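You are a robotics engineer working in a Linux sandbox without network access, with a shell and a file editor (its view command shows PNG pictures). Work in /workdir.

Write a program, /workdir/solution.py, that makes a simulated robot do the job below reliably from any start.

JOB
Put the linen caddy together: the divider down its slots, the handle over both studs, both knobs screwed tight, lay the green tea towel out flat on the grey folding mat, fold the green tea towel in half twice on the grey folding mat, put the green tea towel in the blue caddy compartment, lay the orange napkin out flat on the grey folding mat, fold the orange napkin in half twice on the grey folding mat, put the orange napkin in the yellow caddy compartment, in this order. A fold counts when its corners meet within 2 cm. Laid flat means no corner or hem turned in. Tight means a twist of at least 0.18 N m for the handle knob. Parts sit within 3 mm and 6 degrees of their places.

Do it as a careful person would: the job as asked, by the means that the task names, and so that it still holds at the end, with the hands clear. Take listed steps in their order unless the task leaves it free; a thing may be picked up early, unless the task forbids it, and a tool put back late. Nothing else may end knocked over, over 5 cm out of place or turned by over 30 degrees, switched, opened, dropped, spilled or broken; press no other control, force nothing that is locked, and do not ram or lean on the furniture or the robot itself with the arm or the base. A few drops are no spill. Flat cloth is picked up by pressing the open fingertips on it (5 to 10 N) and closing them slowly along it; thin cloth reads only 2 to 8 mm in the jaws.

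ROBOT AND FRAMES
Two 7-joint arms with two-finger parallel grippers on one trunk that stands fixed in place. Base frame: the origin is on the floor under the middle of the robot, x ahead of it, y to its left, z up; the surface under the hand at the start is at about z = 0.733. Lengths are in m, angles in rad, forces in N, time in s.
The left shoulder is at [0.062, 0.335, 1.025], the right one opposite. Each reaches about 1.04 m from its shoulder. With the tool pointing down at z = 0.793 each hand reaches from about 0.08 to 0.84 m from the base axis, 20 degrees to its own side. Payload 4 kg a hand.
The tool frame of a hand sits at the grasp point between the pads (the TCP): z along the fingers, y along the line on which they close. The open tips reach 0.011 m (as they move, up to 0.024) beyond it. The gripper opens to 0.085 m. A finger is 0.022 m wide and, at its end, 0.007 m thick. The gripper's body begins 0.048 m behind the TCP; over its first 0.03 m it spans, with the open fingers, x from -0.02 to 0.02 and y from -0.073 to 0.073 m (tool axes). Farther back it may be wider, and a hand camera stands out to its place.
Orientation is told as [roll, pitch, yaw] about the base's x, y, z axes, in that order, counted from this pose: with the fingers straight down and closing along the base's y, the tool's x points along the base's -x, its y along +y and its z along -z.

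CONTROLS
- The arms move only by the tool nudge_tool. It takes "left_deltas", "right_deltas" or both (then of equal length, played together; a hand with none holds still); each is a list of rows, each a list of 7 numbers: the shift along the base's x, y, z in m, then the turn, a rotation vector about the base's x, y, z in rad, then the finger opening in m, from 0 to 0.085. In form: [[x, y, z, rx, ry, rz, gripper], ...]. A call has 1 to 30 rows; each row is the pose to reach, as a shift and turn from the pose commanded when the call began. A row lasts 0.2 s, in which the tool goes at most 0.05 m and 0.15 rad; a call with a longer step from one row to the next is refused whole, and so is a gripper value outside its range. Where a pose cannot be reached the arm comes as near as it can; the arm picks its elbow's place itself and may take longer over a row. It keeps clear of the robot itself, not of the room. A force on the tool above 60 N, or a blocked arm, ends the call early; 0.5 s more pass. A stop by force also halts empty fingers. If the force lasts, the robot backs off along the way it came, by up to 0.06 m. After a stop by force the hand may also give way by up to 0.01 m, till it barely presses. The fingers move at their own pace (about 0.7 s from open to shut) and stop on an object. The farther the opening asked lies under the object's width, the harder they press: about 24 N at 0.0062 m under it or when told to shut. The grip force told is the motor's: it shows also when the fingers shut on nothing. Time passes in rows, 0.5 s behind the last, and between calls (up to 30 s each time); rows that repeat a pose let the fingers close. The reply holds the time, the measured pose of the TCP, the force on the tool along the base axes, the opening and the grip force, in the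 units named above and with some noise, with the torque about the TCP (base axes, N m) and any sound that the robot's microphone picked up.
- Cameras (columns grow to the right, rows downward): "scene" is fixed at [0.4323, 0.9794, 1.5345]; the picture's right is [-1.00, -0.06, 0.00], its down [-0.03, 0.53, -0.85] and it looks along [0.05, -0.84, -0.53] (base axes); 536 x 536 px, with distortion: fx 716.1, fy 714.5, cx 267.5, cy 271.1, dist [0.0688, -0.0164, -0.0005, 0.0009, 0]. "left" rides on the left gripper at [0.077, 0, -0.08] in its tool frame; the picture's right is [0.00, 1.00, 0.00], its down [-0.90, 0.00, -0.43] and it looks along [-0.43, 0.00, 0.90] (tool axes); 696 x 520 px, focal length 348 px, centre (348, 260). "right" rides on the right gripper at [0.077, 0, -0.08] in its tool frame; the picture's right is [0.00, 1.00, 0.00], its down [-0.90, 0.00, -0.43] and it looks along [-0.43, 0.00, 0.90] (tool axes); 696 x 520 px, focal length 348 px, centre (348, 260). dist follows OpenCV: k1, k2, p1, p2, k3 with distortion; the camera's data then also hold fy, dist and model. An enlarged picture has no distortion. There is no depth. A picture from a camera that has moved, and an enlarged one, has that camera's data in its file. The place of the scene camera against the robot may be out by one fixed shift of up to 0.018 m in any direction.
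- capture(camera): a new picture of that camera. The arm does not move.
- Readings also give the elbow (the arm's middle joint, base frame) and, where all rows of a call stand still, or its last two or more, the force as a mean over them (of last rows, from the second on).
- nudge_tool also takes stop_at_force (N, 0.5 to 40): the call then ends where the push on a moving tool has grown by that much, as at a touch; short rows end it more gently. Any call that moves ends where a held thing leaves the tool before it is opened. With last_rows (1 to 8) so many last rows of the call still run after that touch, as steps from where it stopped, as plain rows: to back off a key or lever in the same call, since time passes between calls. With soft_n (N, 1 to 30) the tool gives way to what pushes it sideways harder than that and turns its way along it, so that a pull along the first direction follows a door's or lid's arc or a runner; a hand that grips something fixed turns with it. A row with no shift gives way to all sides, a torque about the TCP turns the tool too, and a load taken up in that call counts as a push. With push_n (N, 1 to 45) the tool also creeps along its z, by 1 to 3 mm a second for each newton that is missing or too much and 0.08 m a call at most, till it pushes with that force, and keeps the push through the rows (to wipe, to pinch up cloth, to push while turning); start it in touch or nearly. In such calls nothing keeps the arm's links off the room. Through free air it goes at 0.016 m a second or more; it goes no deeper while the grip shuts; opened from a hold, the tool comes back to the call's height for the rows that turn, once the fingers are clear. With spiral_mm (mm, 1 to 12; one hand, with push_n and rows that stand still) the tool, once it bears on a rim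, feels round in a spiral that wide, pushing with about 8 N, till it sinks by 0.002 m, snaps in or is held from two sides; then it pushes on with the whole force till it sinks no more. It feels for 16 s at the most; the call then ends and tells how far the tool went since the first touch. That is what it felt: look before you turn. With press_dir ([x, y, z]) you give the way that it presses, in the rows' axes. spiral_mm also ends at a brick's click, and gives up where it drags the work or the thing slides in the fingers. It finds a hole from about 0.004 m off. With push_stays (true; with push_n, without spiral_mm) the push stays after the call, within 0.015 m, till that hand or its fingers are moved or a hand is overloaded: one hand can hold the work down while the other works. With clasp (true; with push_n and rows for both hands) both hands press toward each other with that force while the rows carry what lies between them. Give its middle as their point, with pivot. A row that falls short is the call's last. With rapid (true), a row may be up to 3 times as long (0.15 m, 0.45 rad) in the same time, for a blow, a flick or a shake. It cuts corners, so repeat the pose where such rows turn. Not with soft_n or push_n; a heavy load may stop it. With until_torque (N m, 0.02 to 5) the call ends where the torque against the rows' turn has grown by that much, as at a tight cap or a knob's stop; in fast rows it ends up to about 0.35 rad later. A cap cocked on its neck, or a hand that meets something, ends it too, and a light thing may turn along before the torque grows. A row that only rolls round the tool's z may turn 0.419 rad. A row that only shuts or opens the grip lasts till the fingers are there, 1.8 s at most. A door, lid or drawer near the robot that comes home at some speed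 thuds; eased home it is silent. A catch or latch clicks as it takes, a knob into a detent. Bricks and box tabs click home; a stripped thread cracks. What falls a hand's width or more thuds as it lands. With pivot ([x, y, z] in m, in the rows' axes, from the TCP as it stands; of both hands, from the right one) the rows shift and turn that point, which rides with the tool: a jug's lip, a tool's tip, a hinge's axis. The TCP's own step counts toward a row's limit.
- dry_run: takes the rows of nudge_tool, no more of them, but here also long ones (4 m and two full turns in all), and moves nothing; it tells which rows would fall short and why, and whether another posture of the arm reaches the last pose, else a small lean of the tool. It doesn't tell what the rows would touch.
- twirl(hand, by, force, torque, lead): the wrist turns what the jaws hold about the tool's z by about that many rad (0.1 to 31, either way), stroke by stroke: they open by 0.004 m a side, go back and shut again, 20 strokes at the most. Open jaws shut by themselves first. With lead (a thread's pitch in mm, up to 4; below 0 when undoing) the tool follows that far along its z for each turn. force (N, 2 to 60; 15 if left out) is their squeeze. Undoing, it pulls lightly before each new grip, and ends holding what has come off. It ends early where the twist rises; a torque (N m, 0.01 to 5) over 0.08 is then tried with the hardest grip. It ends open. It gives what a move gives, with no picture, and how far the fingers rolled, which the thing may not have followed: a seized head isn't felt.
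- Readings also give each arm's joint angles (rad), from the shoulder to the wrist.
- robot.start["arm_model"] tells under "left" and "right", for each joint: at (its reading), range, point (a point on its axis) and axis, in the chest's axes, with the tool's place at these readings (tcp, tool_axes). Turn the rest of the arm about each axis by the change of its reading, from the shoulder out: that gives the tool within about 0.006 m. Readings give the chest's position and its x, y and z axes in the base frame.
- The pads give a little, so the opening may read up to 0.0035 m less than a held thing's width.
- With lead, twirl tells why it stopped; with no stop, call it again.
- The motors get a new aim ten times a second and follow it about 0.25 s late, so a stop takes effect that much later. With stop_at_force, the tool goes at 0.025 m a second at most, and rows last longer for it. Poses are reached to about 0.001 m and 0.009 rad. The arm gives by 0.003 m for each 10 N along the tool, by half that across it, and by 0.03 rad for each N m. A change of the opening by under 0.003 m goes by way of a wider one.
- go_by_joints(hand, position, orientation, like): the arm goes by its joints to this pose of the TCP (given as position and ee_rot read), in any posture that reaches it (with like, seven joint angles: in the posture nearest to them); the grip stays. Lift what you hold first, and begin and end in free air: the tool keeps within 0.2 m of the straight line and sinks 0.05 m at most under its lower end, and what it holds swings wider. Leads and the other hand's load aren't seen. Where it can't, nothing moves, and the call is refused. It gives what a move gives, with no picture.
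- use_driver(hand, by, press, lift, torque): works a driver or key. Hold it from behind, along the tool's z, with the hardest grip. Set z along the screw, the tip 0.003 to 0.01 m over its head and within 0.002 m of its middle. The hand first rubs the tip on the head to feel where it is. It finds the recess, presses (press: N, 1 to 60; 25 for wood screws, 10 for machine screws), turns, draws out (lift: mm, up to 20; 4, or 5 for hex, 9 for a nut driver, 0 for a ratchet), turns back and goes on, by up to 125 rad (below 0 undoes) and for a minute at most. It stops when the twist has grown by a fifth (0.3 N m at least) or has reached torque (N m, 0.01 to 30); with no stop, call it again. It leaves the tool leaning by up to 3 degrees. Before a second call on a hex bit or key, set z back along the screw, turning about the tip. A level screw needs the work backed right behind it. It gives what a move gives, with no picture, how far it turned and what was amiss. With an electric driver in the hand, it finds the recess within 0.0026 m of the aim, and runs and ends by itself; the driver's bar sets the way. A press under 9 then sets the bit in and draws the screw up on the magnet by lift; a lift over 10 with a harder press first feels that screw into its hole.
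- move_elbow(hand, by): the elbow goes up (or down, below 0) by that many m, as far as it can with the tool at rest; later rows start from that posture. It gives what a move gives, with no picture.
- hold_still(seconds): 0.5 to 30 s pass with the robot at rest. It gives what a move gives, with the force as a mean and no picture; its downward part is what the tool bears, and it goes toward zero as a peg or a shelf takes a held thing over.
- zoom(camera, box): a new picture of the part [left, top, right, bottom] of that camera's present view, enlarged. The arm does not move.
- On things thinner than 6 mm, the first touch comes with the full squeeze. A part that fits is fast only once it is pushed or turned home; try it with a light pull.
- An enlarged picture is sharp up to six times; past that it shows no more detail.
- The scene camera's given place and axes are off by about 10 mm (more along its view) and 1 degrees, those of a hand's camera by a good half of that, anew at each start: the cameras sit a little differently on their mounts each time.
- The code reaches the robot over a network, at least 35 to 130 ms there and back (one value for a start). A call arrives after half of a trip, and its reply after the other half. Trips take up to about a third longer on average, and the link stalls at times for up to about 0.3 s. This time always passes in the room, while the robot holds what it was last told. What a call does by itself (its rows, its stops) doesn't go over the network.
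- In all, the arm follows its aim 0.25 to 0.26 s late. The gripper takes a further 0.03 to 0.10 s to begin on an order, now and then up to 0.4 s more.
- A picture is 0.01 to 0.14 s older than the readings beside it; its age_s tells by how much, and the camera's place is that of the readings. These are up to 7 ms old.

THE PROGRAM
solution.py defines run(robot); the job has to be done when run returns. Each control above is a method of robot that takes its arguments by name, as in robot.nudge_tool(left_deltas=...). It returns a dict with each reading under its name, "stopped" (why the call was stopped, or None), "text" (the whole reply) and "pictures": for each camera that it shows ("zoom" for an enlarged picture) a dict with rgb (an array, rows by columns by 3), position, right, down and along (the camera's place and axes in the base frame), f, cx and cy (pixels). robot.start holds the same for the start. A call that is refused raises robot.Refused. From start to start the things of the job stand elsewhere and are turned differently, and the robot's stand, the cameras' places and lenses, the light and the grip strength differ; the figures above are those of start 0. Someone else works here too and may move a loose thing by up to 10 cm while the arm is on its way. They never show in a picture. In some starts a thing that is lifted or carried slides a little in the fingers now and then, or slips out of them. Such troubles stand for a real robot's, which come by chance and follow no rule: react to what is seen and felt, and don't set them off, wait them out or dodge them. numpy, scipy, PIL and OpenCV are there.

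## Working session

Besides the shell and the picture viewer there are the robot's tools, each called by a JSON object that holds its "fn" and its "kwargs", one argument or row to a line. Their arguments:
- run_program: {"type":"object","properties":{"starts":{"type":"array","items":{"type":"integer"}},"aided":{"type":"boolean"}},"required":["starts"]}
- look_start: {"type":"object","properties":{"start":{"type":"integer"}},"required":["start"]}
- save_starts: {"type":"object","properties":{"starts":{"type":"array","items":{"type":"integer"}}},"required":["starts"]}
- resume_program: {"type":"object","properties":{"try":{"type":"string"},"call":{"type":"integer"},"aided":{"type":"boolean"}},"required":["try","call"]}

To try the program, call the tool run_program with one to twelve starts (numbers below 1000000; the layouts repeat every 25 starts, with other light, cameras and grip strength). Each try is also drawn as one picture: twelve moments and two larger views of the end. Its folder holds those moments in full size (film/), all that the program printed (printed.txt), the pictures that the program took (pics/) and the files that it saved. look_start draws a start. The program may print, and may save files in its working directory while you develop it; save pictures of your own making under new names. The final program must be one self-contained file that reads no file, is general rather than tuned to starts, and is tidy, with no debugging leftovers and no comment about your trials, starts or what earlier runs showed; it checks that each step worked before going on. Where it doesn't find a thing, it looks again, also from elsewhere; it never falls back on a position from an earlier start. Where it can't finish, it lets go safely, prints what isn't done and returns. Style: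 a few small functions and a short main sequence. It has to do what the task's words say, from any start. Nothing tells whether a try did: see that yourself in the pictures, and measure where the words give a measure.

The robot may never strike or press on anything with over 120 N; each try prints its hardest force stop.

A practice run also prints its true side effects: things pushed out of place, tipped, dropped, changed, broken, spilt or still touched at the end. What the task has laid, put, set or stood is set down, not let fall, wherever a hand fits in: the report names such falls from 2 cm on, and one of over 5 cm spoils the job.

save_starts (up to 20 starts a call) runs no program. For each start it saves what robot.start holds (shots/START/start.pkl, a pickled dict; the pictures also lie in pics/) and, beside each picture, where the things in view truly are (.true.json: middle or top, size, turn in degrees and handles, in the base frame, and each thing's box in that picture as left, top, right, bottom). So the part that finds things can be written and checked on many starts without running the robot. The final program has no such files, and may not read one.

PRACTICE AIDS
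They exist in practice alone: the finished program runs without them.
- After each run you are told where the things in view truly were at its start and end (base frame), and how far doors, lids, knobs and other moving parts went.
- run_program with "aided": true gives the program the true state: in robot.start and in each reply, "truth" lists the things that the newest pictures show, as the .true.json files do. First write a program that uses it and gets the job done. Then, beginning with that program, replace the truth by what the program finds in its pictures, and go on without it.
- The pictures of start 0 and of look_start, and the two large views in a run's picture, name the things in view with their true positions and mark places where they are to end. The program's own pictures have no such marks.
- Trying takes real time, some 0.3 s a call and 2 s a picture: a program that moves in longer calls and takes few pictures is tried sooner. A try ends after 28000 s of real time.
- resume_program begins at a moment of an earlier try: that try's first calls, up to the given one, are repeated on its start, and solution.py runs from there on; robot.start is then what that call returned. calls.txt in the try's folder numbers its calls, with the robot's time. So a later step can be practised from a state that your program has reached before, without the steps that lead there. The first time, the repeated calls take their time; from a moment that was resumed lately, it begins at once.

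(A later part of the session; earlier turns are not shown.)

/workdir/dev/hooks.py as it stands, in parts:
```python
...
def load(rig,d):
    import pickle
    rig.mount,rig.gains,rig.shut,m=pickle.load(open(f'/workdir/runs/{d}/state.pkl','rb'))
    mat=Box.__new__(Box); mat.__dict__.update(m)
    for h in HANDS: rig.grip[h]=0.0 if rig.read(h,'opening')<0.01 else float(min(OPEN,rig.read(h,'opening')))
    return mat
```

```bash
cd /workdir && cat src/d_cloth.py dev/hooks.py dev/m_t.py dev/build.sh dev/last.sh dev/off.py
```

```text
# ---------------------------------------------------------------- seeing and pinching cloth

Cloth = namedtuple("Cloth", "name colour width length floor")
TOWEL = Cloth("green tea towel", "green", 0.295, 0.395, "blue")
NAPKIN = Cloth("orange napkin", "orange", 0.31, 0.31, "yellow")
Corner = namedtuple("Corner", "point inward angle missing")
LOW_Z = MAT_Z + TIP + 0.008


class Shape:
    """A cloth's outline on the table, in even steps, counter-clockwise."""
    STEP = 0.002

    def __init__(self, outline):
        area = cv2.contourArea(np.float32(outline[:, :2]), oriented=True)
        outline = gaussian_filter1d(outline[::1 if area > 0 else -1], 1.5, axis=0, mode="wrap")
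        run = np.r_[0, np.cumsum(apart(outline[1:], outline[:-1]))]
        self.outline = np.column_stack([np.interp(np.arange(0, run[-1], self.STEP), run, c) for c in outline.T])
        self.area, self.middle = abs(area), self.outline.mean(axis=0)

    def stretch(self, index, start, end):
        steps = np.arange(round(start / self.STEP), round(end / self.STEP), np.sign(end), dtype=int)
        return self.outline.take(index + steps, axis=0, mode="wrap")

    def corner(self, index, span=0.07):
        """Where the hems on both sides of an outline point meet, and how far the cloth's tip falls short of that."""
        hems = [self.stretch(index, 0.02 * side, span * side) for side in (1, -1)]
        (a, b), (u, v) = [h.mean(axis=0) for h in hems], [unit(np.polyfit(range(len(h)), h, 1)[0]) for h in hems]
        angle = (heading(v) - heading(u)) % (2 * np.pi)
        point = a + u * np.cross(b - a, v)[2] / np.sin(angle) if 1 < angle < 2.2 else self.outline[index]
        return Corner(point, toward(heading(u) + angle / 2), angle, apart(self.outline, point).min())

    def tip(self, way):
        """The corner that reaches farthest this way, at the place where the cloth really ends."""
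        index = np.argmax(self.outline @ way)
        for _ in range(2):
            near = np.arange(index - 12, index + 13) % len(self.outline)
            depth = self.outline[near] @ self.corner(index).inward
            index = near[int(np.median(np.flatnonzero(depth < depth.min() + 0.003)))]
        return self.corner(index)._replace(point=self.outline[index])

    def corners(self):
        """All places where the outline turns sharply outward."""
        chords = np.roll(self.outline, -20, axis=0) - self.outline
        turn = np.angle((chords @ [1, 1j, 0]) / np.roll(chords @ [1, 1j, 0], 20))
        return [self.corner(i) for i in np.flatnonzero((turn == maximum_filter1d(turn, 41, mode="wrap")) & (turn > 0.9))]


def cloth_in(view, cloth, low, high, z=MAT_Z + 0.002):
    """The shape of the cloth between two corners of the table, or None."""
    plan = Plan(view, at((low + high) / 2, z), np.max(high - low) / 2, 0.0015)
    points = plan.points(np.moveaxis(np.indices(plan.seen.shape), 0, -1))[..., :2]
    within = np.all((points > low[:2]) & (points < high[:2]), axis=2)
    mask = closed(opened(coloured(plan.rgb, cloth.colour) & within & plan.seen, 1), 5)
    for outline in plan.outlines(mask)[:1]:
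        shape = Shape(outline)
        shape.whole = (cv2.erode(np.uint8(plan.seen), disc(3))[plan.cells(outline)] == 0).sum() < 5
        shape.plan, shape.mask = plan, mask
        if shape.area > 0.004:
            return shape
    return None


def find_cloth(rig, hand, mat, cloth, near, whole=True):
    """The cloth's shape, from a view that shows all of it if that is asked for."""
    shape = None
    for yaw, height in ((np.pi, 0.5), (np.pi, 0.58), (CAMERA_OUT[hand], 0.55), (CAMERA_OUT[OTHER[hand]], 0.55)):
        view = rig.look(hand, at(near, MAT_Z), height, yaw)
        shape = cloth_in(view, cloth, mat.low - [0.05, 0, 0], mat.high + [0.03, 0.35, 0]) or shape
        if shape and (shape.whole or not whole):
            break
        near = shape.middle if shape else mat.middle + 0.1 * ASIDE
    if shape is None:
        raise Failed(f"the {cloth.name} is nowhere to be seen")
    return shape


def pinch(rig, hand, point, inward, yaw, inside=0.03, outside=0.012):
    """Presses one fingertip on the cloth so far inside a point, and draws the other up to it along the table."""
    opening, tilt = inside + outside, 0.05 * (outside > 0)
    middle = at(point + inward * (inside - outside) / 2, LOW_Z)
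    target = reaching(hand, middle, wrist_yaw(hand, middle, heading(inward) + np.pi / 2, yaw), inward * tilt,
                      np.cross(UP, inward))
    target = shifted(target, -at(axes_of(target)[:, 2]) * 0.015)
    rig.travel({hand: shifted(target, 0.05 * UP)}, opening, clear=0.86)
    rig.move({hand: shifted(target, 0.01 * UP)}, speed=0.1)
    rig.move({hand: level(target, MAT_Z)}, stop_at_force=3)
    slide = (inward - UP * tilt) * opening / 2
    rows = [[*map(float, slide * part), 0.0, 0.0, 0.0, opening * (1 - part)] for part in np.arange(-2, 7).clip(0) / 6]
    rig.call("nudge_tool", push_n=6, **{f"{hand}_deltas": rows})
    rig.grip[hand] = 0.0
    if rig.width(hand) < 0.0004:
        raise Failed("the pinch took no cloth")


def let_go(rig, hands):
    rig.fingers(hands, 0.045)
    rig.go({hand: shifted(rig.pose(hand), 0.06 * UP) for hand in hands})


def pull_taut(rig, longest, force):
    """Draws the left hand away from the right till the cloth between them is taut; how far apart they end."""
    left, right = rig.pose(LEFT), rig.pose(RIGHT)
    way = unit(left[:3] - right[:3])
    if rig.move({LEFT: shifted(left, way * (longest - apart(left, right)))}, speed=0.012, stop_at_force=force):
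        raise Failed("the cloth does not come taut between the hands")
    return apart(rig.pose(LEFT), rig.pose(RIGHT))


# ---------------------------------------------------------------- laying a cloth out flat

SLANT = unit([0.45, -0.89, 0])  # the line along which a cloth is drawn out, clear of the caddy and the other cloth


def slant_end(mat):
    return mat.middle + [0.16, -0.13, 0]


def trail(rig, mat, cloth):
    """Lets the cloth hang from the right hand and draws it out on the table, so that its lowest corner trails."""
    diagonal, end, yaw = np.hypot(cloth.width, cloth.length), slant_end(mat), heading(-SLANT) + np.pi / 2
    here = rig.pose(RIGHT)
    rig.go({RIGHT: [reaching(RIGHT, at(here, LOW_Z + 0.7 * diagonal), here[3]),
                    reaching(RIGHT, at(end - SLANT * (diagonal + 0.07), LOW_Z + diagonal), yaw)]})
    rig.call("hold_still", seconds=1.0)
    rig.go({RIGHT: [reaching(RIGHT, at(end - SLANT * back, LOW_Z + up), yaw)
                    for back, up in ((0.25, 0.25), (0.03, 0.08), (0, 0))]}, speed=0.18)


def take_anywhere(rig, mat, cloth, shape):
    """Pinches the cloth a little inside its edge, on the side that is nearest the right arm."""
    depth = cv2.distanceTransform(np.uint8(binary_fill_holes(shape.mask)), cv2.DIST_L2, 5) * shape.plan.step
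    points = shape.plan.points(np.argwhere(depth > min(0.025, 0.8 * depth.max())))
    point = points[np.argmin(apart(points, mat.middle - 0.1 * AHEAD))]
    across = np.cross(UP, unit(at(point - SHOULDER[RIGHT])))
    pinch(rig, RIGHT, point - across * 0.025, across, np.pi, 0.05, 0)


def take_diagonal(rig, mat, cloth, shape):
    """Ends with a corner in each hand, the two opposite each other."""
    diagonal, end = np.hypot(cloth.width, cloth.length), slant_end(mat)
    take_anywhere(rig, mat, cloth, shape)
    trail(rig, mat, cloth)
    for _ in range(3):
        let_go(rig, [RIGHT])
        tip = find_cloth(rig, RIGHT, mat, cloth, end - SLANT * 0.25).tip(-SLANT)
        pinch(rig, RIGHT, tip.point, tip.inward, heading(-SLANT) + np.pi / 2)
        trail(rig, mat, cloth)
        tip = find_cloth(rig, LEFT, mat, cloth, end - SLANT * diagonal, whole=False).tip(-SLANT)
        if apart(tip.point, end) > diagonal - 0.075:
            pinch(rig, LEFT, tip.point, tip.inward, heading(-SLANT) + np.pi / 2)
            return
        rig.park(LEFT)
    raise Failed(f"no corner of the {cloth.name} came free")


def lay_triangle(rig, mat, cloth):
    """Lifts the cloth by its diagonal and lays it down doubled, the two free corners trailing toward the robot."""
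    diagonal, end, yaw = np.hypot(cloth.width, cloth.length), slant_end(mat), heading(-SLANT) + np.pi / 2
    drop = cloth.width * cloth.length / diagonal

    def hands(span, way):
        return {hand: [reaching(hand, at(end - SLANT * span * (hand == LEFT) - AHEAD * back, LOW_Z + up), yaw)
                       for back, up in way] for hand in HANDS}
    span = apart(rig.pose(LEFT), rig.pose(RIGHT))
    rig.go(hands(span, [(0.05, 0.12), (drop + 0.12, drop + 0.03)]), speed=0.15)
    span = pull_taut(rig, diagonal + 0.03, 1.2)
    if span < diagonal - 0.08:
        raise Failed("the two corners are not opposite")
    rig.go(hands(span - 0.005, [(drop - 0.02, drop - 0.07), (0.06, 0.025), (0, 0)]), speed=0.15)

import sys, time, traceback, functools; sys.path.insert(0,'/workdir/dev')
from util import Log
RB=None
def note(*a): RB.note(*a)
def start(robot):
    global RB
    RB=Log(robot); return Rig(RB)
def finish(): print(round(time.time()-RB.t0),'s',' '*3000)
K=[0]
def save(rgb,tag):
    cv2.imwrite(f'v{K[0]:02d}_{tag}.png',np.uint8(np.clip(rgb,0,255))[...,::-1]); K[0]+=1
def TC(cloth): return np.array(RB.truth[cloth.name]['own_corners'])
def draw(shape,cloth,tag):
    pl=shape.plan; im=np.ascontiguousarray(np.uint8(pl.rgb.clip(0,255)))
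    P=lambda p:tuple(int(c) for c in pl.cells(np.asarray(p))[::-1])
    for c in shape.corners(): cv2.line(im,P(c.point),P(c.point+c.inward*0.03),(0,0,255),1)
    if cloth.name in RB.truth:
        for c in TC(cloth): cv2.circle(im,P(c),3,(255,0,255),1)
    r,c=pl.cells(shape.middle); h=190; r=int(np.clip(r,h,len(im)-h)); c=int(np.clip(c,h,len(im)-h))
    save(im[r-h:r+h,c-h:c+h],tag)
_find=find_cloth
def find_cloth(rig,hand,mat,cloth,*a,**k):
    s=_find(rig,hand,mat,cloth,*a,**k); draw(s,cloth,hand[0]+str(RB.n)); return s
_pinch=pinch
def pinch(rig,hand,*a,**k):
    try: return _pinch(rig,hand,*a,**k)
    finally:
        d=[round(float(apart(TC(c),a[0]).min())*1000) for c in (TOWEL,NAPKIN) if c.name in RB.truth]
        print(f'[{RB.n}] pinch {hand[0]} w={rig.width(hand)*1000:.1f} off={min(d,default=None)} lean={np.linalg.norm(rig.pose(hand)[4:]):.2f}',end='; ')
_taut=pull_taut
def pull_taut(*a):
    r=_taut(*a); print(f'taut {r:.3f}',end='; '); return r
def quick(rig):
    """calibration and an aided assembly without screwing"""
    rig.park(LEFT)
    mat=search(rig,'mat',mat_in); rig.gains[RIGHT]=125/mat.grey
    for h in (RIGHT,LEFT): retry(3,calibrate,rig,mat,h)
    rig.fingers(HANDS,0); rig.fingers(HANDS,0)
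    for h in HANDS: rig.shut[h]=float(rig.read(h,'opening'))
    RB.f.write(f'# cal {rig.mount[RIGHT]*1000} {rig.gains[RIGHT]}\n')
    import pickle; pickle.dump((rig.mount,rig.gains,rig.shut,mat.__dict__),open('state.pkl','wb'))
    T=dict(RB.truth); mid=np.array(T['linen caddy']['centre'])+[0.02,0,0]
    for part,n,place in ((DIVIDER,'caddy divider',mid),(HANDLE,'caddy handle',mid),(KNOB,'handle knob0',mid-ASIDE*0.117),(KNOB,'handle knob1',mid+ASIDE*0.117)):
        t=T[n]; p=np.array(t['centre']); yaw=4.71 if part is KNOB else wrist_yaw(RIGHT,p,np.radians(t['yaw']),4.71)
        g=reaching(RIGHT,at(p,part.take_z),yaw); rig.travel({RIGHT:shifted(g,0.04*UP)},part.width+0.024); rig.go({RIGHT:g}); rig.settle(RIGHT,g); rig.fingers([RIGHT],0)
        seat_part(rig,part,rig.pose(RIGHT),place,1.5*np.pi)
    note('assembled')
    return mat
def load(rig,d):
    import pickle
    rig.mount,rig.gains,rig.shut,m=pickle.load(open(f'/workdir/runs/{d}/state.pkl','rb'))
    mat=Box.__new__(Box); mat.__dict__.update(m)
    for h in HANDS: rig.grip[h]=0.0 if rig.read(h,'opening')<0.01 else float(min(OPEN,rig.read(h,'opening')))
    return mat
def run(robot):
    rig=start(robot)
    try:
        mat=quick(rig)
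        cloth=TOWEL
        shape=_find(rig,RIGHT,mat,cloth,mat.middle+0.3*ASIDE)
        take_diagonal(rig,mat,cloth,shape); lay_triangle(rig,mat,cloth); let_go(rig,[LEFT])
        find_cloth(rig,LEFT,mat,cloth,mat.middle+[-0.08,0.1,0],whole=False)
    except Exception: traceback.print_exc(file=sys.stdout,limit=-3)
    finish()
#!/bin/bash
# build.sh [devmain.py] : concatenates src into solution.py (with the dev main if given)
cd /workdir
cat src/[a-y]_*.py > solution.py
[ -f src/z_main.py ] && cat src/z_main.py >> solution.py
[ -n "$1" ] && cat dev/hooks.py $1 >> solution.py
python -m py_compile solution.py
#!/bin/bash
# last.sh n cols width : prints and montages the newest n runs
cd /workdir
ds=$(ls -dt runs/* | head -${1:-1} | sort -V)
for d in $ds; do echo $d; sed "s/, /,/g; s/  */ /g" $d/printed.txt | cut -c1-${W:-260}; done
f=$(for d in $ds; do ls $d/v*.png 2>/dev/null; done)
[ -n "$f" ] && dev/mont.py view/a.png ${2:-4} ${3:-420} $f
date
"""offline helpers"""
import glob, json, re, sys, numpy as np, cv2
np.set_printoptions(precision=4, suppress=True, linewidth=200)
for f in sorted(glob.glob('/workdir/src/[a-y]_*.py')): exec(open(f).read())
sys.path.insert(0,'/workdir/dev')
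from mont import mont
def pic(path):
    j=json.load(open(path[:-4]+'.json'))
    d={k:np.array(j[k]) if isinstance(j[k],list) else j[k] for k in j}
    d['rgb']=cv2.imread(path)[...,::-1].copy()
    return d
def bgr(rgb): return np.ascontiguousarray(np.uint8(np.clip(rgb,0,255))[...,::-1])
def cal(d):
    m=re.search(r'cal \[(.*?)\] \[(.*?)\]',open(d+'/log.txt').read())
    return np.array(m.group(1).split(),float)/1000, np.array(m.group(2).split(),float)
def pics(d,hand='right'): return sorted(glob.glob(d+f'/pics/*_{hand}.png'),key=lambda f:int(f.split('/')[-1].split('_')[0]))
```

View /workdir/view/a.png

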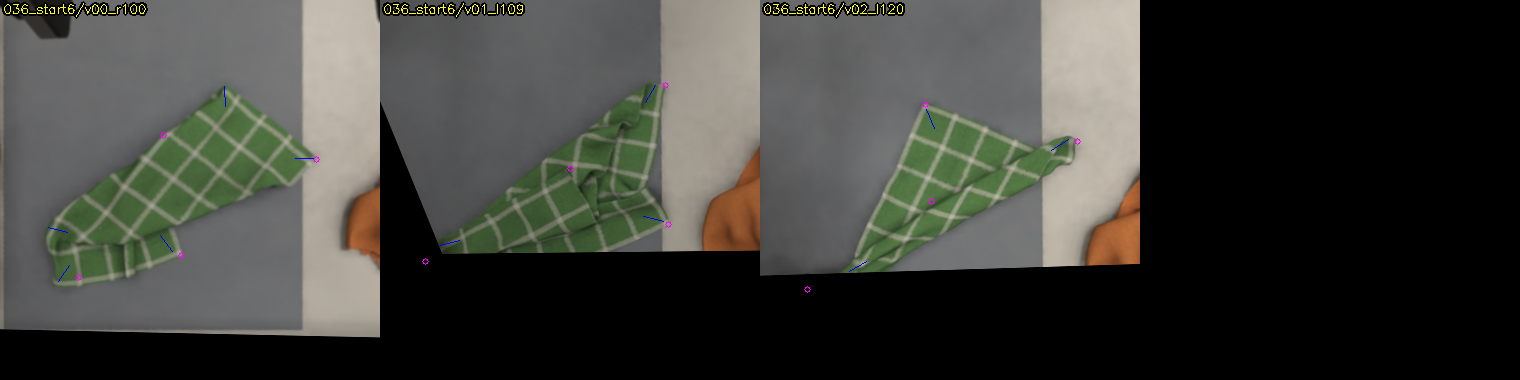

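```bash
cd /workdir && cat dev/fold1.py dev/util.py; sed -n 1,200p dev/pipe1.py | grep -n "def " ; ls runs/036_start3; tail -c 1500 runs/036_start3/calls.txt
```

```text
from pipe1 import *
def TC(x,name): return np.array(x.rb.truth[name]['own_corners'])
def sort4(C):
    o=np.argsort(C[:,0]); n=o[:2]; f=o[2:]
    n=n[np.argsort(C[n,1])]; f=f[np.argsort(C[f,1])]
    return {R:n[0],L:n[1]},{R:f[0],L:f[1]}
def fold1(x,name,H=0.42):
    rig,rb=x.rig,x.rb
    C=TC(x,name); iN,iF=sort4(C); N={h:C[iN[h]] for h in iN}; F={h:C[iF[h]] for h in iN}
    t=unit(at(F[L]-F[R],0)); u=-np.cross(UP,t)
    b={h:unit(u-SG[h]*t) for h in (L,R)}; b2={h:unit(-u-SG[h]*t) for h in (L,R)}
    x.edge({h:(N[h]-b[h]*max(0,N[h][2]-0.745),b[h],YAW[h]) for h in (L,R)},e=0.03,g=0.012,tilt=0.05,zoom=False)
    paths={}; Y={}
    for h in (L,R):
        a=rig.pose(h); e=F[h]+b2[h]*0.03; D=np.linalg.norm((e-a[:3])[:2]); y=Y[h]=wrist_yaw(h,e,heading(b2[h])+np.pi/2,YAW[h])
        paths[h]=[P(h,at(a[:2]+(e[:2]-a[:2])*s,0.764+v*D),a[3]+(y-a[3])*min(1,s*1.25)) for s,v in ((0.05,0.1),(H,H),(0.5,H),(0.82,0.1))]
    rig.move(paths,speed=0.12)
    x.snap(L); x.snap(R); C=TC(x,name); rb.note('mid',C.tolist())
    rig.move({h:[P(h,at(C[iF[h]]+b2[h]*0.03-u*s,z),Y[h]) for s,z in((0.03,0.775),(0,0.766))] for h in (L,R)},speed=0.08)
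    x.snap(L); C=TC(x,name); rb.note('held',C.tolist())
    rig.fingers([L,R],0.04)
    rig.move({h:rig.pose(h)+[0,0,0.05,0,0,0] for h in (L,R)})
    return x.top(name,'f1')
def fold2_one(x,name,frac=0.42,e=0.04,H=0.35,h=R,src=L):
    rig,rb=x.rig,x.rb
    C=TC(x,name); o=np.argsort(C[:,1]); i={R:o[:2],L:o[2:]}; A=C[i[src]].mean(0); B=C[i[OT[src]]].mean(0)
    d=unit(at(B-A,0)); n=np.cross(UP,d); n=n*-np.sign(n[0]); w=SZ[name][1]/2
    p=A+n*w*frac
    x.edge({h:(p,d,np.pi)},e=e,g=0.015,tilt=0.04)
    a=rig.pose(h); q=B+n*w*frac-d*e; D=np.linalg.norm((q-a[:3])[:2])
    rig.move({h:[P(h,at(a[:2]+(q[:2]-a[:2])*s,0.766+v*D),a[3]) for s,v in ((0.05,0.1),(H,H),(0.5,H))]},speed=0.12)
    x.snap('scene',about=q,size=0.25); rb.note('top',TC(x,name).tolist())
    rig.move({h:[P(h,at(a[:2]+(q[:2]-a[:2])*s,0.766+v*D),a[3]) for s,v in ((0.8,0.12),)]},speed=0.12)
    x.snap('scene',about=q,size=0.25); C=TC(x,name); rb.note('mid',C.tolist()); q=C[i[OT[src]]].mean(0)+n*w*frac-d*e
    rig.move({h:[P(h,at(q-d*s,z),a[3]) for s,z in((0.025,0.777),(0,0.769))]},speed=0.08)
    x.snap('scene',about=q,size=0.25)
    rig.fingers([h],0.05)
    rig.move({h:rig.pose(h)+[0,0,0.05,0,0,0]})
    x.top(name,'f2'); x.snap('scene',about=q,size=0.2)
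def iron(x,tg,z=0.7615):
    rig=x.rig
    Y={h:wrist_yaw(h,p,heading(b)+np.pi/2,YAW[h]) for h,(p,b) in tg.items()}
    rig.move({h:[P(h,at(rig.pose(h),max(0.83,rig.pose(h)[2])),rig.pose(h)[3]),P(h,at(p+b*0.06,0.82),Y[h]),P(h,at(p+b*0.06,0.77),Y[h])] for h,(p,b) in tg.items()},grip=0.0)
    rig.move({h:[P(h,at(p+b*0.05,z),Y[h]),P(h,at(p+b*0.008,z),Y[h]),P(h,at(p+b*0.008,z-0.005),Y[h])] for h,(p,b) in tg.items()},speed=0.04)
    rig.move({h:rig.pose(h)+[0,0,0.05,0,0,0] for h in tg})
def fold1b(x,name,back=True,arc=((0.1,0.13),(0.3,0.33),(0.5,0.5),(0.7,0.36),(0.87,0.18))):
    rig,rb=x.rig,x.rb
    C=TC(x,name); iN,iF=sort4(C); t=unit(at(C[iF[L]]-C[iF[R]],0)); u=-np.cross(UP,t)
    if back: iN,iF,u=iF,iN,-u
    N={h:C[iN[h]] for h in iN}; F={h:C[iF[h]] for h in iN}
    b={h:unit(u-SG[h]*t) for h in (L,R)}; b2={h:unit(-u-SG[h]*t) for h in (L,R)}
    x.edge({h:(N[h]-b[h]*max(0,N[h][2]-0.745),b[h],YAW[h]) for h in (L,R)},e=0.03,g=0.012,tilt=0.05,zoom=False)
    paths={}; Y={}
    for h in (L,R):
        a=rig.pose(h); e=F[h]+b2[h]*0.03; D=np.linalg.norm((e-a[:3])[:2]); y=Y[h]=wrist_yaw(h,e,heading(b2[h])+np.pi/2,YAW[h])
        paths[h]=[P(h,at(a[:2]+(e[:2]-a[:2])*s,0.762+v*D),a[3]+(y-a[3])*min(1,s*1.25)) for s,v in arc]
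    rig.move({h:p[:3] for h,p in paths.items()},speed=0.12); x.snap('scene',about=x.m,size=0.3); rb.note('apex',TC(x,name).tolist())
    rig.move({h:p[3:] for h,p in paths.items()},speed=0.12)
    x.snap('scene',about=x.m,size=0.3); C=TC(x,name); rb.note('mid',C.tolist())
    rig.move({h:[P(h,at(C[iF[h]]+b2[h]*0.03-u*s,z),Y[h]) for s,z in((0,0.766),)] for h in (L,R)},speed=0.08)
    x.snap(L); C=TC(x,name); rb.note('held',C.tolist())
    rig.fingers([L,R],0.04)
    rig.move({h:rig.pose(h)+[0,0,0.05,0,0,0] for h in (L,R)})
    return x.top(name,'f1')
def fold2_mid(x,name,h=R,w=0.07,frac=0.45):
    rig,rb=x.rig,x.rb
    C=TC(x,name); o=np.argsort(C[:,1]); A=C[o[:2]].mean(0); B=C[o[2:]].mean(0); c=np.array(rb.truth[name]['centre'])
    d=unit(at(A-B,0)); n=np.cross(UP,d); n=n*np.sign(n@(c-A)); p=(A+B)/2+n*SZ[name][1]/2*frac
    y=wrist_yaw(h,p,heading(d)+np.pi/2,2*np.pi)
    x.pinch({h:P(h,at(p,0.75),y)},w,rows=8); x.jaws(h); x.snap('scene',about=p,size=0.25)
    rig.move({h:P(h,at(p-d*0.08,0.90),y)},speed=0.1); x.snap('scene',about=at(p,0.8),size=0.25); rb.note('hang',TC(x,name).tolist())
    rig.move({h:[P(h,at(p+d*s,z),y) for s,z in((-0.06,0.872),(0.01,0.845))]},speed=0.1); x.snap('scene',about=p,size=0.25)
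    rig.move({h:[P(h,at(p+d*s,z),y) for s,z in((0.07,0.80),(0.11,0.77))]},speed=0.1); x.snap('scene',about=p,size=0.25); rb.note('down',TC(x,name).tolist())
    rig.fingers([h],0.05)
    rig.move({h:rig.pose(h)+[0,0,0.06,0,0,0]})
    x.top(name,'f2'); x.snap('scene',about=p,size=0.2)
ARC=((0.1,0.13),(0.3,0.33),(0.5,0.48),(0.7,0.40),(0.87,0.24))
def strip(x,name,src):
    C=TC(x,name); o=np.argsort(C[:,1]); i={R:o[:2],L:o[2:]}; A=C[i[src]].mean(0); B=C[i[OT[src]]].mean(0); c=np.array(x.rb.truth[name]['centre'])
    d=unit(at(B-A,0)); n=np.cross(UP,d); n=n*np.sign(n@(c-A))
    return A,B,d,n,i[OT[src]]
def fold2_one(x,name,frac=0.4,e=0.04,h=R,src=L,lean=0.0):
    rig,rb=x.rig,x.rb
    A,B,d,n,iB=strip(x,name,src); w=SZ[name][1]/2; A=A-d*0.01
    p=A+n*w*frac
    x.edge({h:(p,d,np.pi)},e=e,g=0.015,tilt=0.04)
    a=rig.pose(h); q=B+n*w*frac-d*(e-0.018); D=np.linalg.norm((q-a[:3])[:2])
    path=[P(h,at(a[:2]+(q[:2]-a[:2])*s,0.764+v*D),a[3],-d*lean*s) for s,v in ARC]
    rig.move({h:path[:3]},speed=0.1)
    x.snap('scene',about=q,size=0.25); rb.note('top',TC(x,name).tolist())
    rig.move({h:path[3:]},speed=0.1)
    x.snap('scene',about=q,size=0.25); C=TC(x,name); rb.note('mid',C.tolist()); q=q+C[iB].mean(0)-B
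    rig.move({h:P(h,at(q,0.770),a[3],-d*lean)},speed=0.08)
    x.snap('scene',about=q,size=0.25); rb.note('end',TC(x,name).tolist())
    rig.fingers([h],0.05)
    rig.move({h:rig.pose(h)+[0,0,0.05,0,0,0]})
    x.top(name,'f2'); x.snap('scene',about=q,size=0.2)
def fold2_two(x,name,src=L,e=0.032,short=0.012,apart=0.22):
    rig,rb=x.rig,x.rb
    A,B,d,n,iB=strip(x,name,src); w=SZ[name][1]/2-0.005; A=A-d*0.008-n*0.008
    s={L:1,R:-1}; N={L:A,R:A+n*w}; F={L:B,R:B+n*w}
    b={h:unit(d+s[h]*n) for h in s}; b2={h:unit(-d+s[h]*n) for h in s}; Y0={L:0,R:np.pi}
    rig.move({R:P(R,at(F[R],0.95),np.pi)})
    x.edge({L:(N[L],b[L],Y0[L])},e=e,g=0.012,tilt=0.05)
    a=rig.pose(L); rig.move({L:pose(a[:3]+[0,0,0.006],a[3],n[:2]*0.4)})
    x.edge({R:(N[R],b[R],Y0[R])},e=e,g=0.012,tilt=0.05); x.snap('scene',about=A,size=0.25)
    paths={}; Y={}
    for h in (L,R):
        a=rig.pose(h); q=F[h]+b2[h]*(e-short); D=np.linalg.norm((q-a[:3])[:2]); y=Y[h]=a[3]-s[h]*np.pi/2*0.9
        q=F[h]+b2[h]*e+d*short
        paths[h]=[P(h,at(a[:2]+(q[:2]-a[:2])*u,0.764+v*D),a[3]+(y-a[3])*min(1,u*1.25),n*s[h]*apart) for u,v in ARC+((1,0.03),)]
    rig.move({h:p[:3] for h,p in paths.items()},speed=0.1); x.snap('scene',about=B,size=0.25); rb.note('apex',TC(x,name).tolist())
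    rig.move({h:p[3:] for h,p in paths.items()},speed=0.1); x.snap('scene',about=B,size=0.25); rb.note('end',TC(x,name).tolist())
    rig.fingers([L,R],0.04)
    rig.move({h:rig.pose(h)+[0,0,0.05,0,0,0] for h in (L,R)})
    rig.move({R:P(R,at(F[R]+n*0.05,0.95),np.pi)})
    x.top(name,'f2'); x.snap('scene',about=B,size=0.2)
def view_box(x,name,c):
    rig,rb=x.rig,x.rb
    rig.move({R:[P(R,at(rig.pose(R),0.95),rig.pose(R)[3]),P(R,at(c,0.98),np.pi/2)]},grip=OPEN); x.snap(R); x.snap('scene',about=c,size=0.22)
    t=rb.truth[name]; rb.note('box',t['own_corners'],t['lies_open'],t['top_z'],t['centre'])
def carry_corner(x,name,comp,e=0.04):
    rig,rb=x.rig,x.rb; C=TC(x,name); b=unit([1,1,0]); A=C.mean(0); c=np.array(rb.truth[comp]['top'])
    x.edge({R:(A,b,np.pi*0.75)},e=e,g=0.025,tilt=0.06); y=rig.pose(R)[3]
    g=unit([0.2,0.15,0]); E=c-[0.1,0.075,0]+b*e; l=0.25-e
    rig.move({R:[P(R,at(A+g*0.2,0.98),y),P(R,at(A+g*0.2,1.05),y)]},speed=0.12); x.snap('scene',about=at(A+g*0.2,0.9),size=0.25)
    rig.move({R:[P(R,at(E+g*(l-0.02),1.05),y),P(R,at(E+g*(l-0.02),0.76+l),y)]},speed=0.12); x.snap('scene',about=at(c,0.8),size=0.25)
    rig.move({R:[P(R,at(E+g*l*s,0.765+l*v),y) for s,v in((0.6,0.8),(0.4,0.6))]},speed=0.1); x.snap('scene',about=at(c,0.8),size=0.25)
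    rig.move({R:[P(R,at(E+g*l*s,0.765+l*v),y) for s,v in((0.15,0.3),(0,0.05))]},speed=0.1); x.snap('scene',about=at(c,0.8),size=0.25)
    rig.fingers([R],0.035); view_box(x,name,c)
def carry_spine(x,name,comp,e=0.04,frac=0.45):
    rig,rb=x.rig,x.rb; C=TC(x,name); b=unit([0,-1,0]); A=C.mean(0); c=np.array(rb.truth[comp]['top']); m=np.array(rb.truth[name]['centre'])
    p=np.array([A[0]+0.19*frac,m[1]+0.07,0.74])
    x.edge({R:(p,b,0.1)},e=e,g=0.02,tilt=0.06); y=rig.pose(R)[3]
    E=c+[0.19*(frac-0.5),0.085-e,0]; l=0.145-e
    rig.move({R:[P(R,at(p+b*0.10,0.86),y),P(R,at(p+b*0.12,0.95),y)]},speed=0.1); x.snap('scene',about=at(p+b*0.1,0.85),size=0.25)
    rig.move({R:[P(R,at(E+b*0.18,0.95),y),P(R,at(E+b*0.18,0.86),y)]},speed=0.15); x.snap('scene',about=at(c,0.8),size=0.25)
    rig.move({R:[P(R,at(E+b*0.10,0.84),y)]},speed=0.08); x.snap('scene',about=at(c,0.8),size=0.25)
    rig.move({R:[P(R,at(E+b*0.04,0.81),y),P(R,at(E,0.778),y)]},speed=0.08); x.snap('scene',about=at(c,0.8),size=0.25)
    rig.fingers([R],0.035); view_box(x,name,c)
import time, numpy as np
np.set_printoptions(precision=4, suppress=True, linewidth=200)
class Log:
    """wraps robot; logs each call compactly"""
    def __init__(self, robot, level=1):
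        self._r=robot; self.start=robot.start; self.Refused=robot.Refused; self.n=0; self.level=level
        self.truth={}; self._upd(robot.start); self.f=open('log.txt','w'); self.t0=time.time(); self.t=0
    def _upd(self,r):
        k=0
        for t in r.get('truth') or []:
            n=t['name']
            if n=='handle knob': n+=str(k); k+=1
            self.truth[n]=t
    def __getattr__(self,name):
        fn=getattr(self._r,name)
        def f(**a):
            t=time.time()
            try: r=fn(**a)
            except self.Refused as e:
                self.n+=1; print(self.n,name,'REFUSED',e,file=self.f,flush=True); raise
            self.n+=1; self._upd(r); self.t=r.get('t',self.t)
            hs=[h for h in('left','right') if h+'_deltas' in a or a.get('hand')==h]
            o={k:(len(v) if 'deltas' in k else (np.round(v,3).tolist() if not isinstance(v,(str,bool)) else v)) for k,v in a.items()}
            s=f"{self.n} t={self.t} ({time.time()-t:.1f}s) {name} {o}"
            for h in hs:
                if h+'_position' in r: s+=f" | {h[0].upper()} p{r[h+'_position']} r{r[h+'_ee_rot']} F{r[h+'_contact_force']} M{r[h+'_moment']} o{r[h+'_opening']} g{r[h+'_grasp_force']} q7={r[h+'_joint angles'][6]}"
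            std=('stopped','text','t','truth','pictures','taken','chest position','chest axes')
            ex={k:v for k,v in r.items() if k not in std and not any(k==h+'_'+w for h in('left','right') for w in('position','ee_rot','contact_force','moment','opening','grasp_force','joint angles','elbow')) and 'joints allow' not in k}
            if r['stopped']: s+=f" STOP:{r['stopped']}"
            if ex and name!='zoom': s+=f" {ex}"
            print(s.replace(', ',','),file=self.f,flush=True)
            return r
        return f
    def note(self,*a):
        print(f'[{self.n} t={self.t}]',*a); print('#',*a,file=self.f,flush=True)
4:def mask_of(im,name):
10:def flatten(x,name):
59:def lay(x,name,d):
67:def relay(x,name):
calls.txt
film
film.png
log.txt
pics
printed.txt
solution.py
state.pkl
1 3.2 s nudge_tool
2 9.8 s nudge_tool
3 12.8 s nudge_tool
4 12.8 s capture
5 13.7 s nudge_tool
6 13.7 s capture
7 15.7 s nudge_tool
8 15.8 s capture
9 18.2 s nudge_tool
10 18.3 s capture
11 20.8 s nudge_tool
12 20.9 s capture
13 23.3 s nudge_tool
14 23.4 s capture
15 25.9 s nudge_tool
16 26.0 s capture
17 32.8 s nudge_tool
18 34.9 s nudge_tool
19 35.0 s capture
20 37.8 s nudge_tool
21 41.7 s nudge_tool
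22 41.8 s capture
23 44.2 s nudge_tool
24 44.2 s capture
25 46.9 s nudge_tool
26 46.9 s capture
27 49.3 s nudge_tool
28 49.4 s capture
29 52.6 s nudge_tool
30 52.6 s capture
31 56.7 s nudge_tool
32 59.1 s nudge_tool
33 59.9 s nudge_tool
34 66.5 s nudge_tool
35 68.0 s nudge_tool
36 68.8 s nudge_tool
37 69.5 s nudge_tool
38 70.3 s nudge_tool
39 71.5 s nudge_tool
40 73.3 s nudge_tool
```

```bash
cd /workdir && sed -n 55,90p dev/pipe1.py; cat start0/pics/000_left.true.json 2>/dev/null | head -c 100; python - <<'E'
import json,glob
f=sorted(glob.glob('/workdir/shots/0/pics/*scene*.true.json')+glob.glob('/workdir/shots/0/*scene*.true.json'))
print(f)
for t in json.load(open(f[0])) if f else []:
    if isinstance(t,dict) and ('towel' in t['name'] or 'napkin' in t['name'] or 'compartment' in t['name']): print(t)
E
tail -3 runs/036_start3/log.txt | cut -c1-400; tail -2 runs/036_start20/log.txt | cut -c1-400; grep -l "left the tool" runs/*/log.txt
```

```text
        f=(r['right_mean force'][1]-r['left_mean force'][1])/2
        if f>0.5: break
    rb.note('two',d,f,T().tolist())
    lay(x,name,d)
def lay(x,name,d):
    rig,rb,m=x.rig,x.rb,x.m
    W,Ln=SZ[name]; yc=m[1]+0.205-W/2; xn=max(0.33,m[0]-0.26); ztop=0.738+Ln
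    path=[[xn+Ln+0.1,ztop+0.005,0],[xn+Ln-0.02,ztop-0.06,0],[xn+0.13,0.83,0.5],[xn+0.065,0.78,1],[xn+0.02,0.763,1]]
    rig.move({h:[P(h,[a,yc+SG[h]*d/2,b],YAW[h]-SG[h]*c*0.785) for a,b,c in path] for h in (L,R)},speed=0.15)
    rig.fingers([L,R],0.06,rows=1)
    rig.move({h:rig.pose(h)+[0,0,0.05,0,0,0] for h in (L,R)})
    return x.top(name)
def relay(x,name):
    rig,rb,m=x.rig,x.rb,x.m; T=lambda:np.array(rb.truth[name]['own_corners']); C=T()
    W,Ln=SZ[name]; yc=m[1]+0.205-W/2; xn=max(0.33,m[0]-0.26); ztop=0.738+Ln
    far=C[np.argsort(C[:,0])[2:]]; r,l=far[np.argsort(far[:,1])]; t=unit(at(l-r,0)); n=np.cross(UP,t)
    x.edge({L:(l,unit(n-t),1.75*np.pi),R:(r,unit(n+t),np.pi/4)},e=0.03,g=0.012,tilt=0.05,zoom=False)
    d=np.linalg.norm(rig.pose(L)[:3]-rig.pose(R)[:3])+0.012
    rig.move({h:[P(h,[xn+Ln-0.1,yc+SG[h]*d/2,0.92],YAW[h]),P(h,[xn+Ln,yc+SG[h]*d/2,ztop+0.05],YAW[h]),P(h,[xn+Ln+0.1,yc+SG[h]*d/2,ztop+0.03],YAW[h])] for h in (L,R)}); r=rig.call('hold_still',seconds=1.5)
    rb.note('two',d,r['right_mean force'],T().tolist())
    return lay(x,name,d)
['/workdir/shots/0/pics/000_scene.true.json']
38 t=70.3 (0.3s) nudge_tool {'right_deltas': 1} | R p[0.616,-0.1992,0.7822] r[-0.003,0.005,-1.532] F[0.3,0.0,0.4] M[0.0,0.05,-0.01] o0.0387 g0.0 q7=0.677
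39 t=71.5 (0.5s) nudge_tool {'right_deltas': 1} | R p[0.616,-0.1991,0.7822] r[-0.003,0.005,-1.532] F[0.1,-0.2,0.1] M[0.02,-0.01,-0.06] o0.0151 g43.0 q7=0.677 {'left_mean force': [0.07,0.09,-0.08],'right_mean force': [0.27,0.02,0.18]}
40 t=73.3 (0.9s) nudge_tool {'right_deltas': 13} | R p[0.6085,-0.2541,0.9618] r[0.0,0.0,-1.543] F[1.2,-3.7,0.1] M[0.49,0.09,-0.01] o0.0001 g34.5 q7=0.853 STOP:stopped in row 7 (right hand): the held thing left the tool; the commanded pose is now the measured one {'stopped in row 7 (right hand)': 'the held thing left the tool; the commanded pose is now the measured one'}
38 t=72.2 (2.1s) nudge_tool {'right_deltas': 14} | R p[0.506,-0.5975,0.9262] r[-0.002,0.002,-1.564] F[0.3,-0.3,-0.7] M[-0.03,-0.01,-0.02] o0.0 g30.6 q7=2.222 {'heard': 'thud'}
39 t=73.0 (0.6s) nudge_tool {'right_deltas': 1} | R p[0.5066,-0.5973,0.9255] r[0.0,0.002,-1.561] F[1.7,-0.8,-0.6] M[-0.02,0.07,0.0] o0.0 g29.9 q7=2.224 STOP:stopped in row 1 (right hand): the held thing left the tool; the commanded pose is now the measured one {'stopped in row 1 (right hand)': 'the held thing left the tool; the commanded pose is now the measured one'}
runs/005_start3/log.txt
runs/010_start0/log.txt
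runs/013_start0/log.txt
runs/016_start5/log.txt
runs/031_start1/log.txt
runs/036_start20/log.txt
runs/036_start3/log.txt
```

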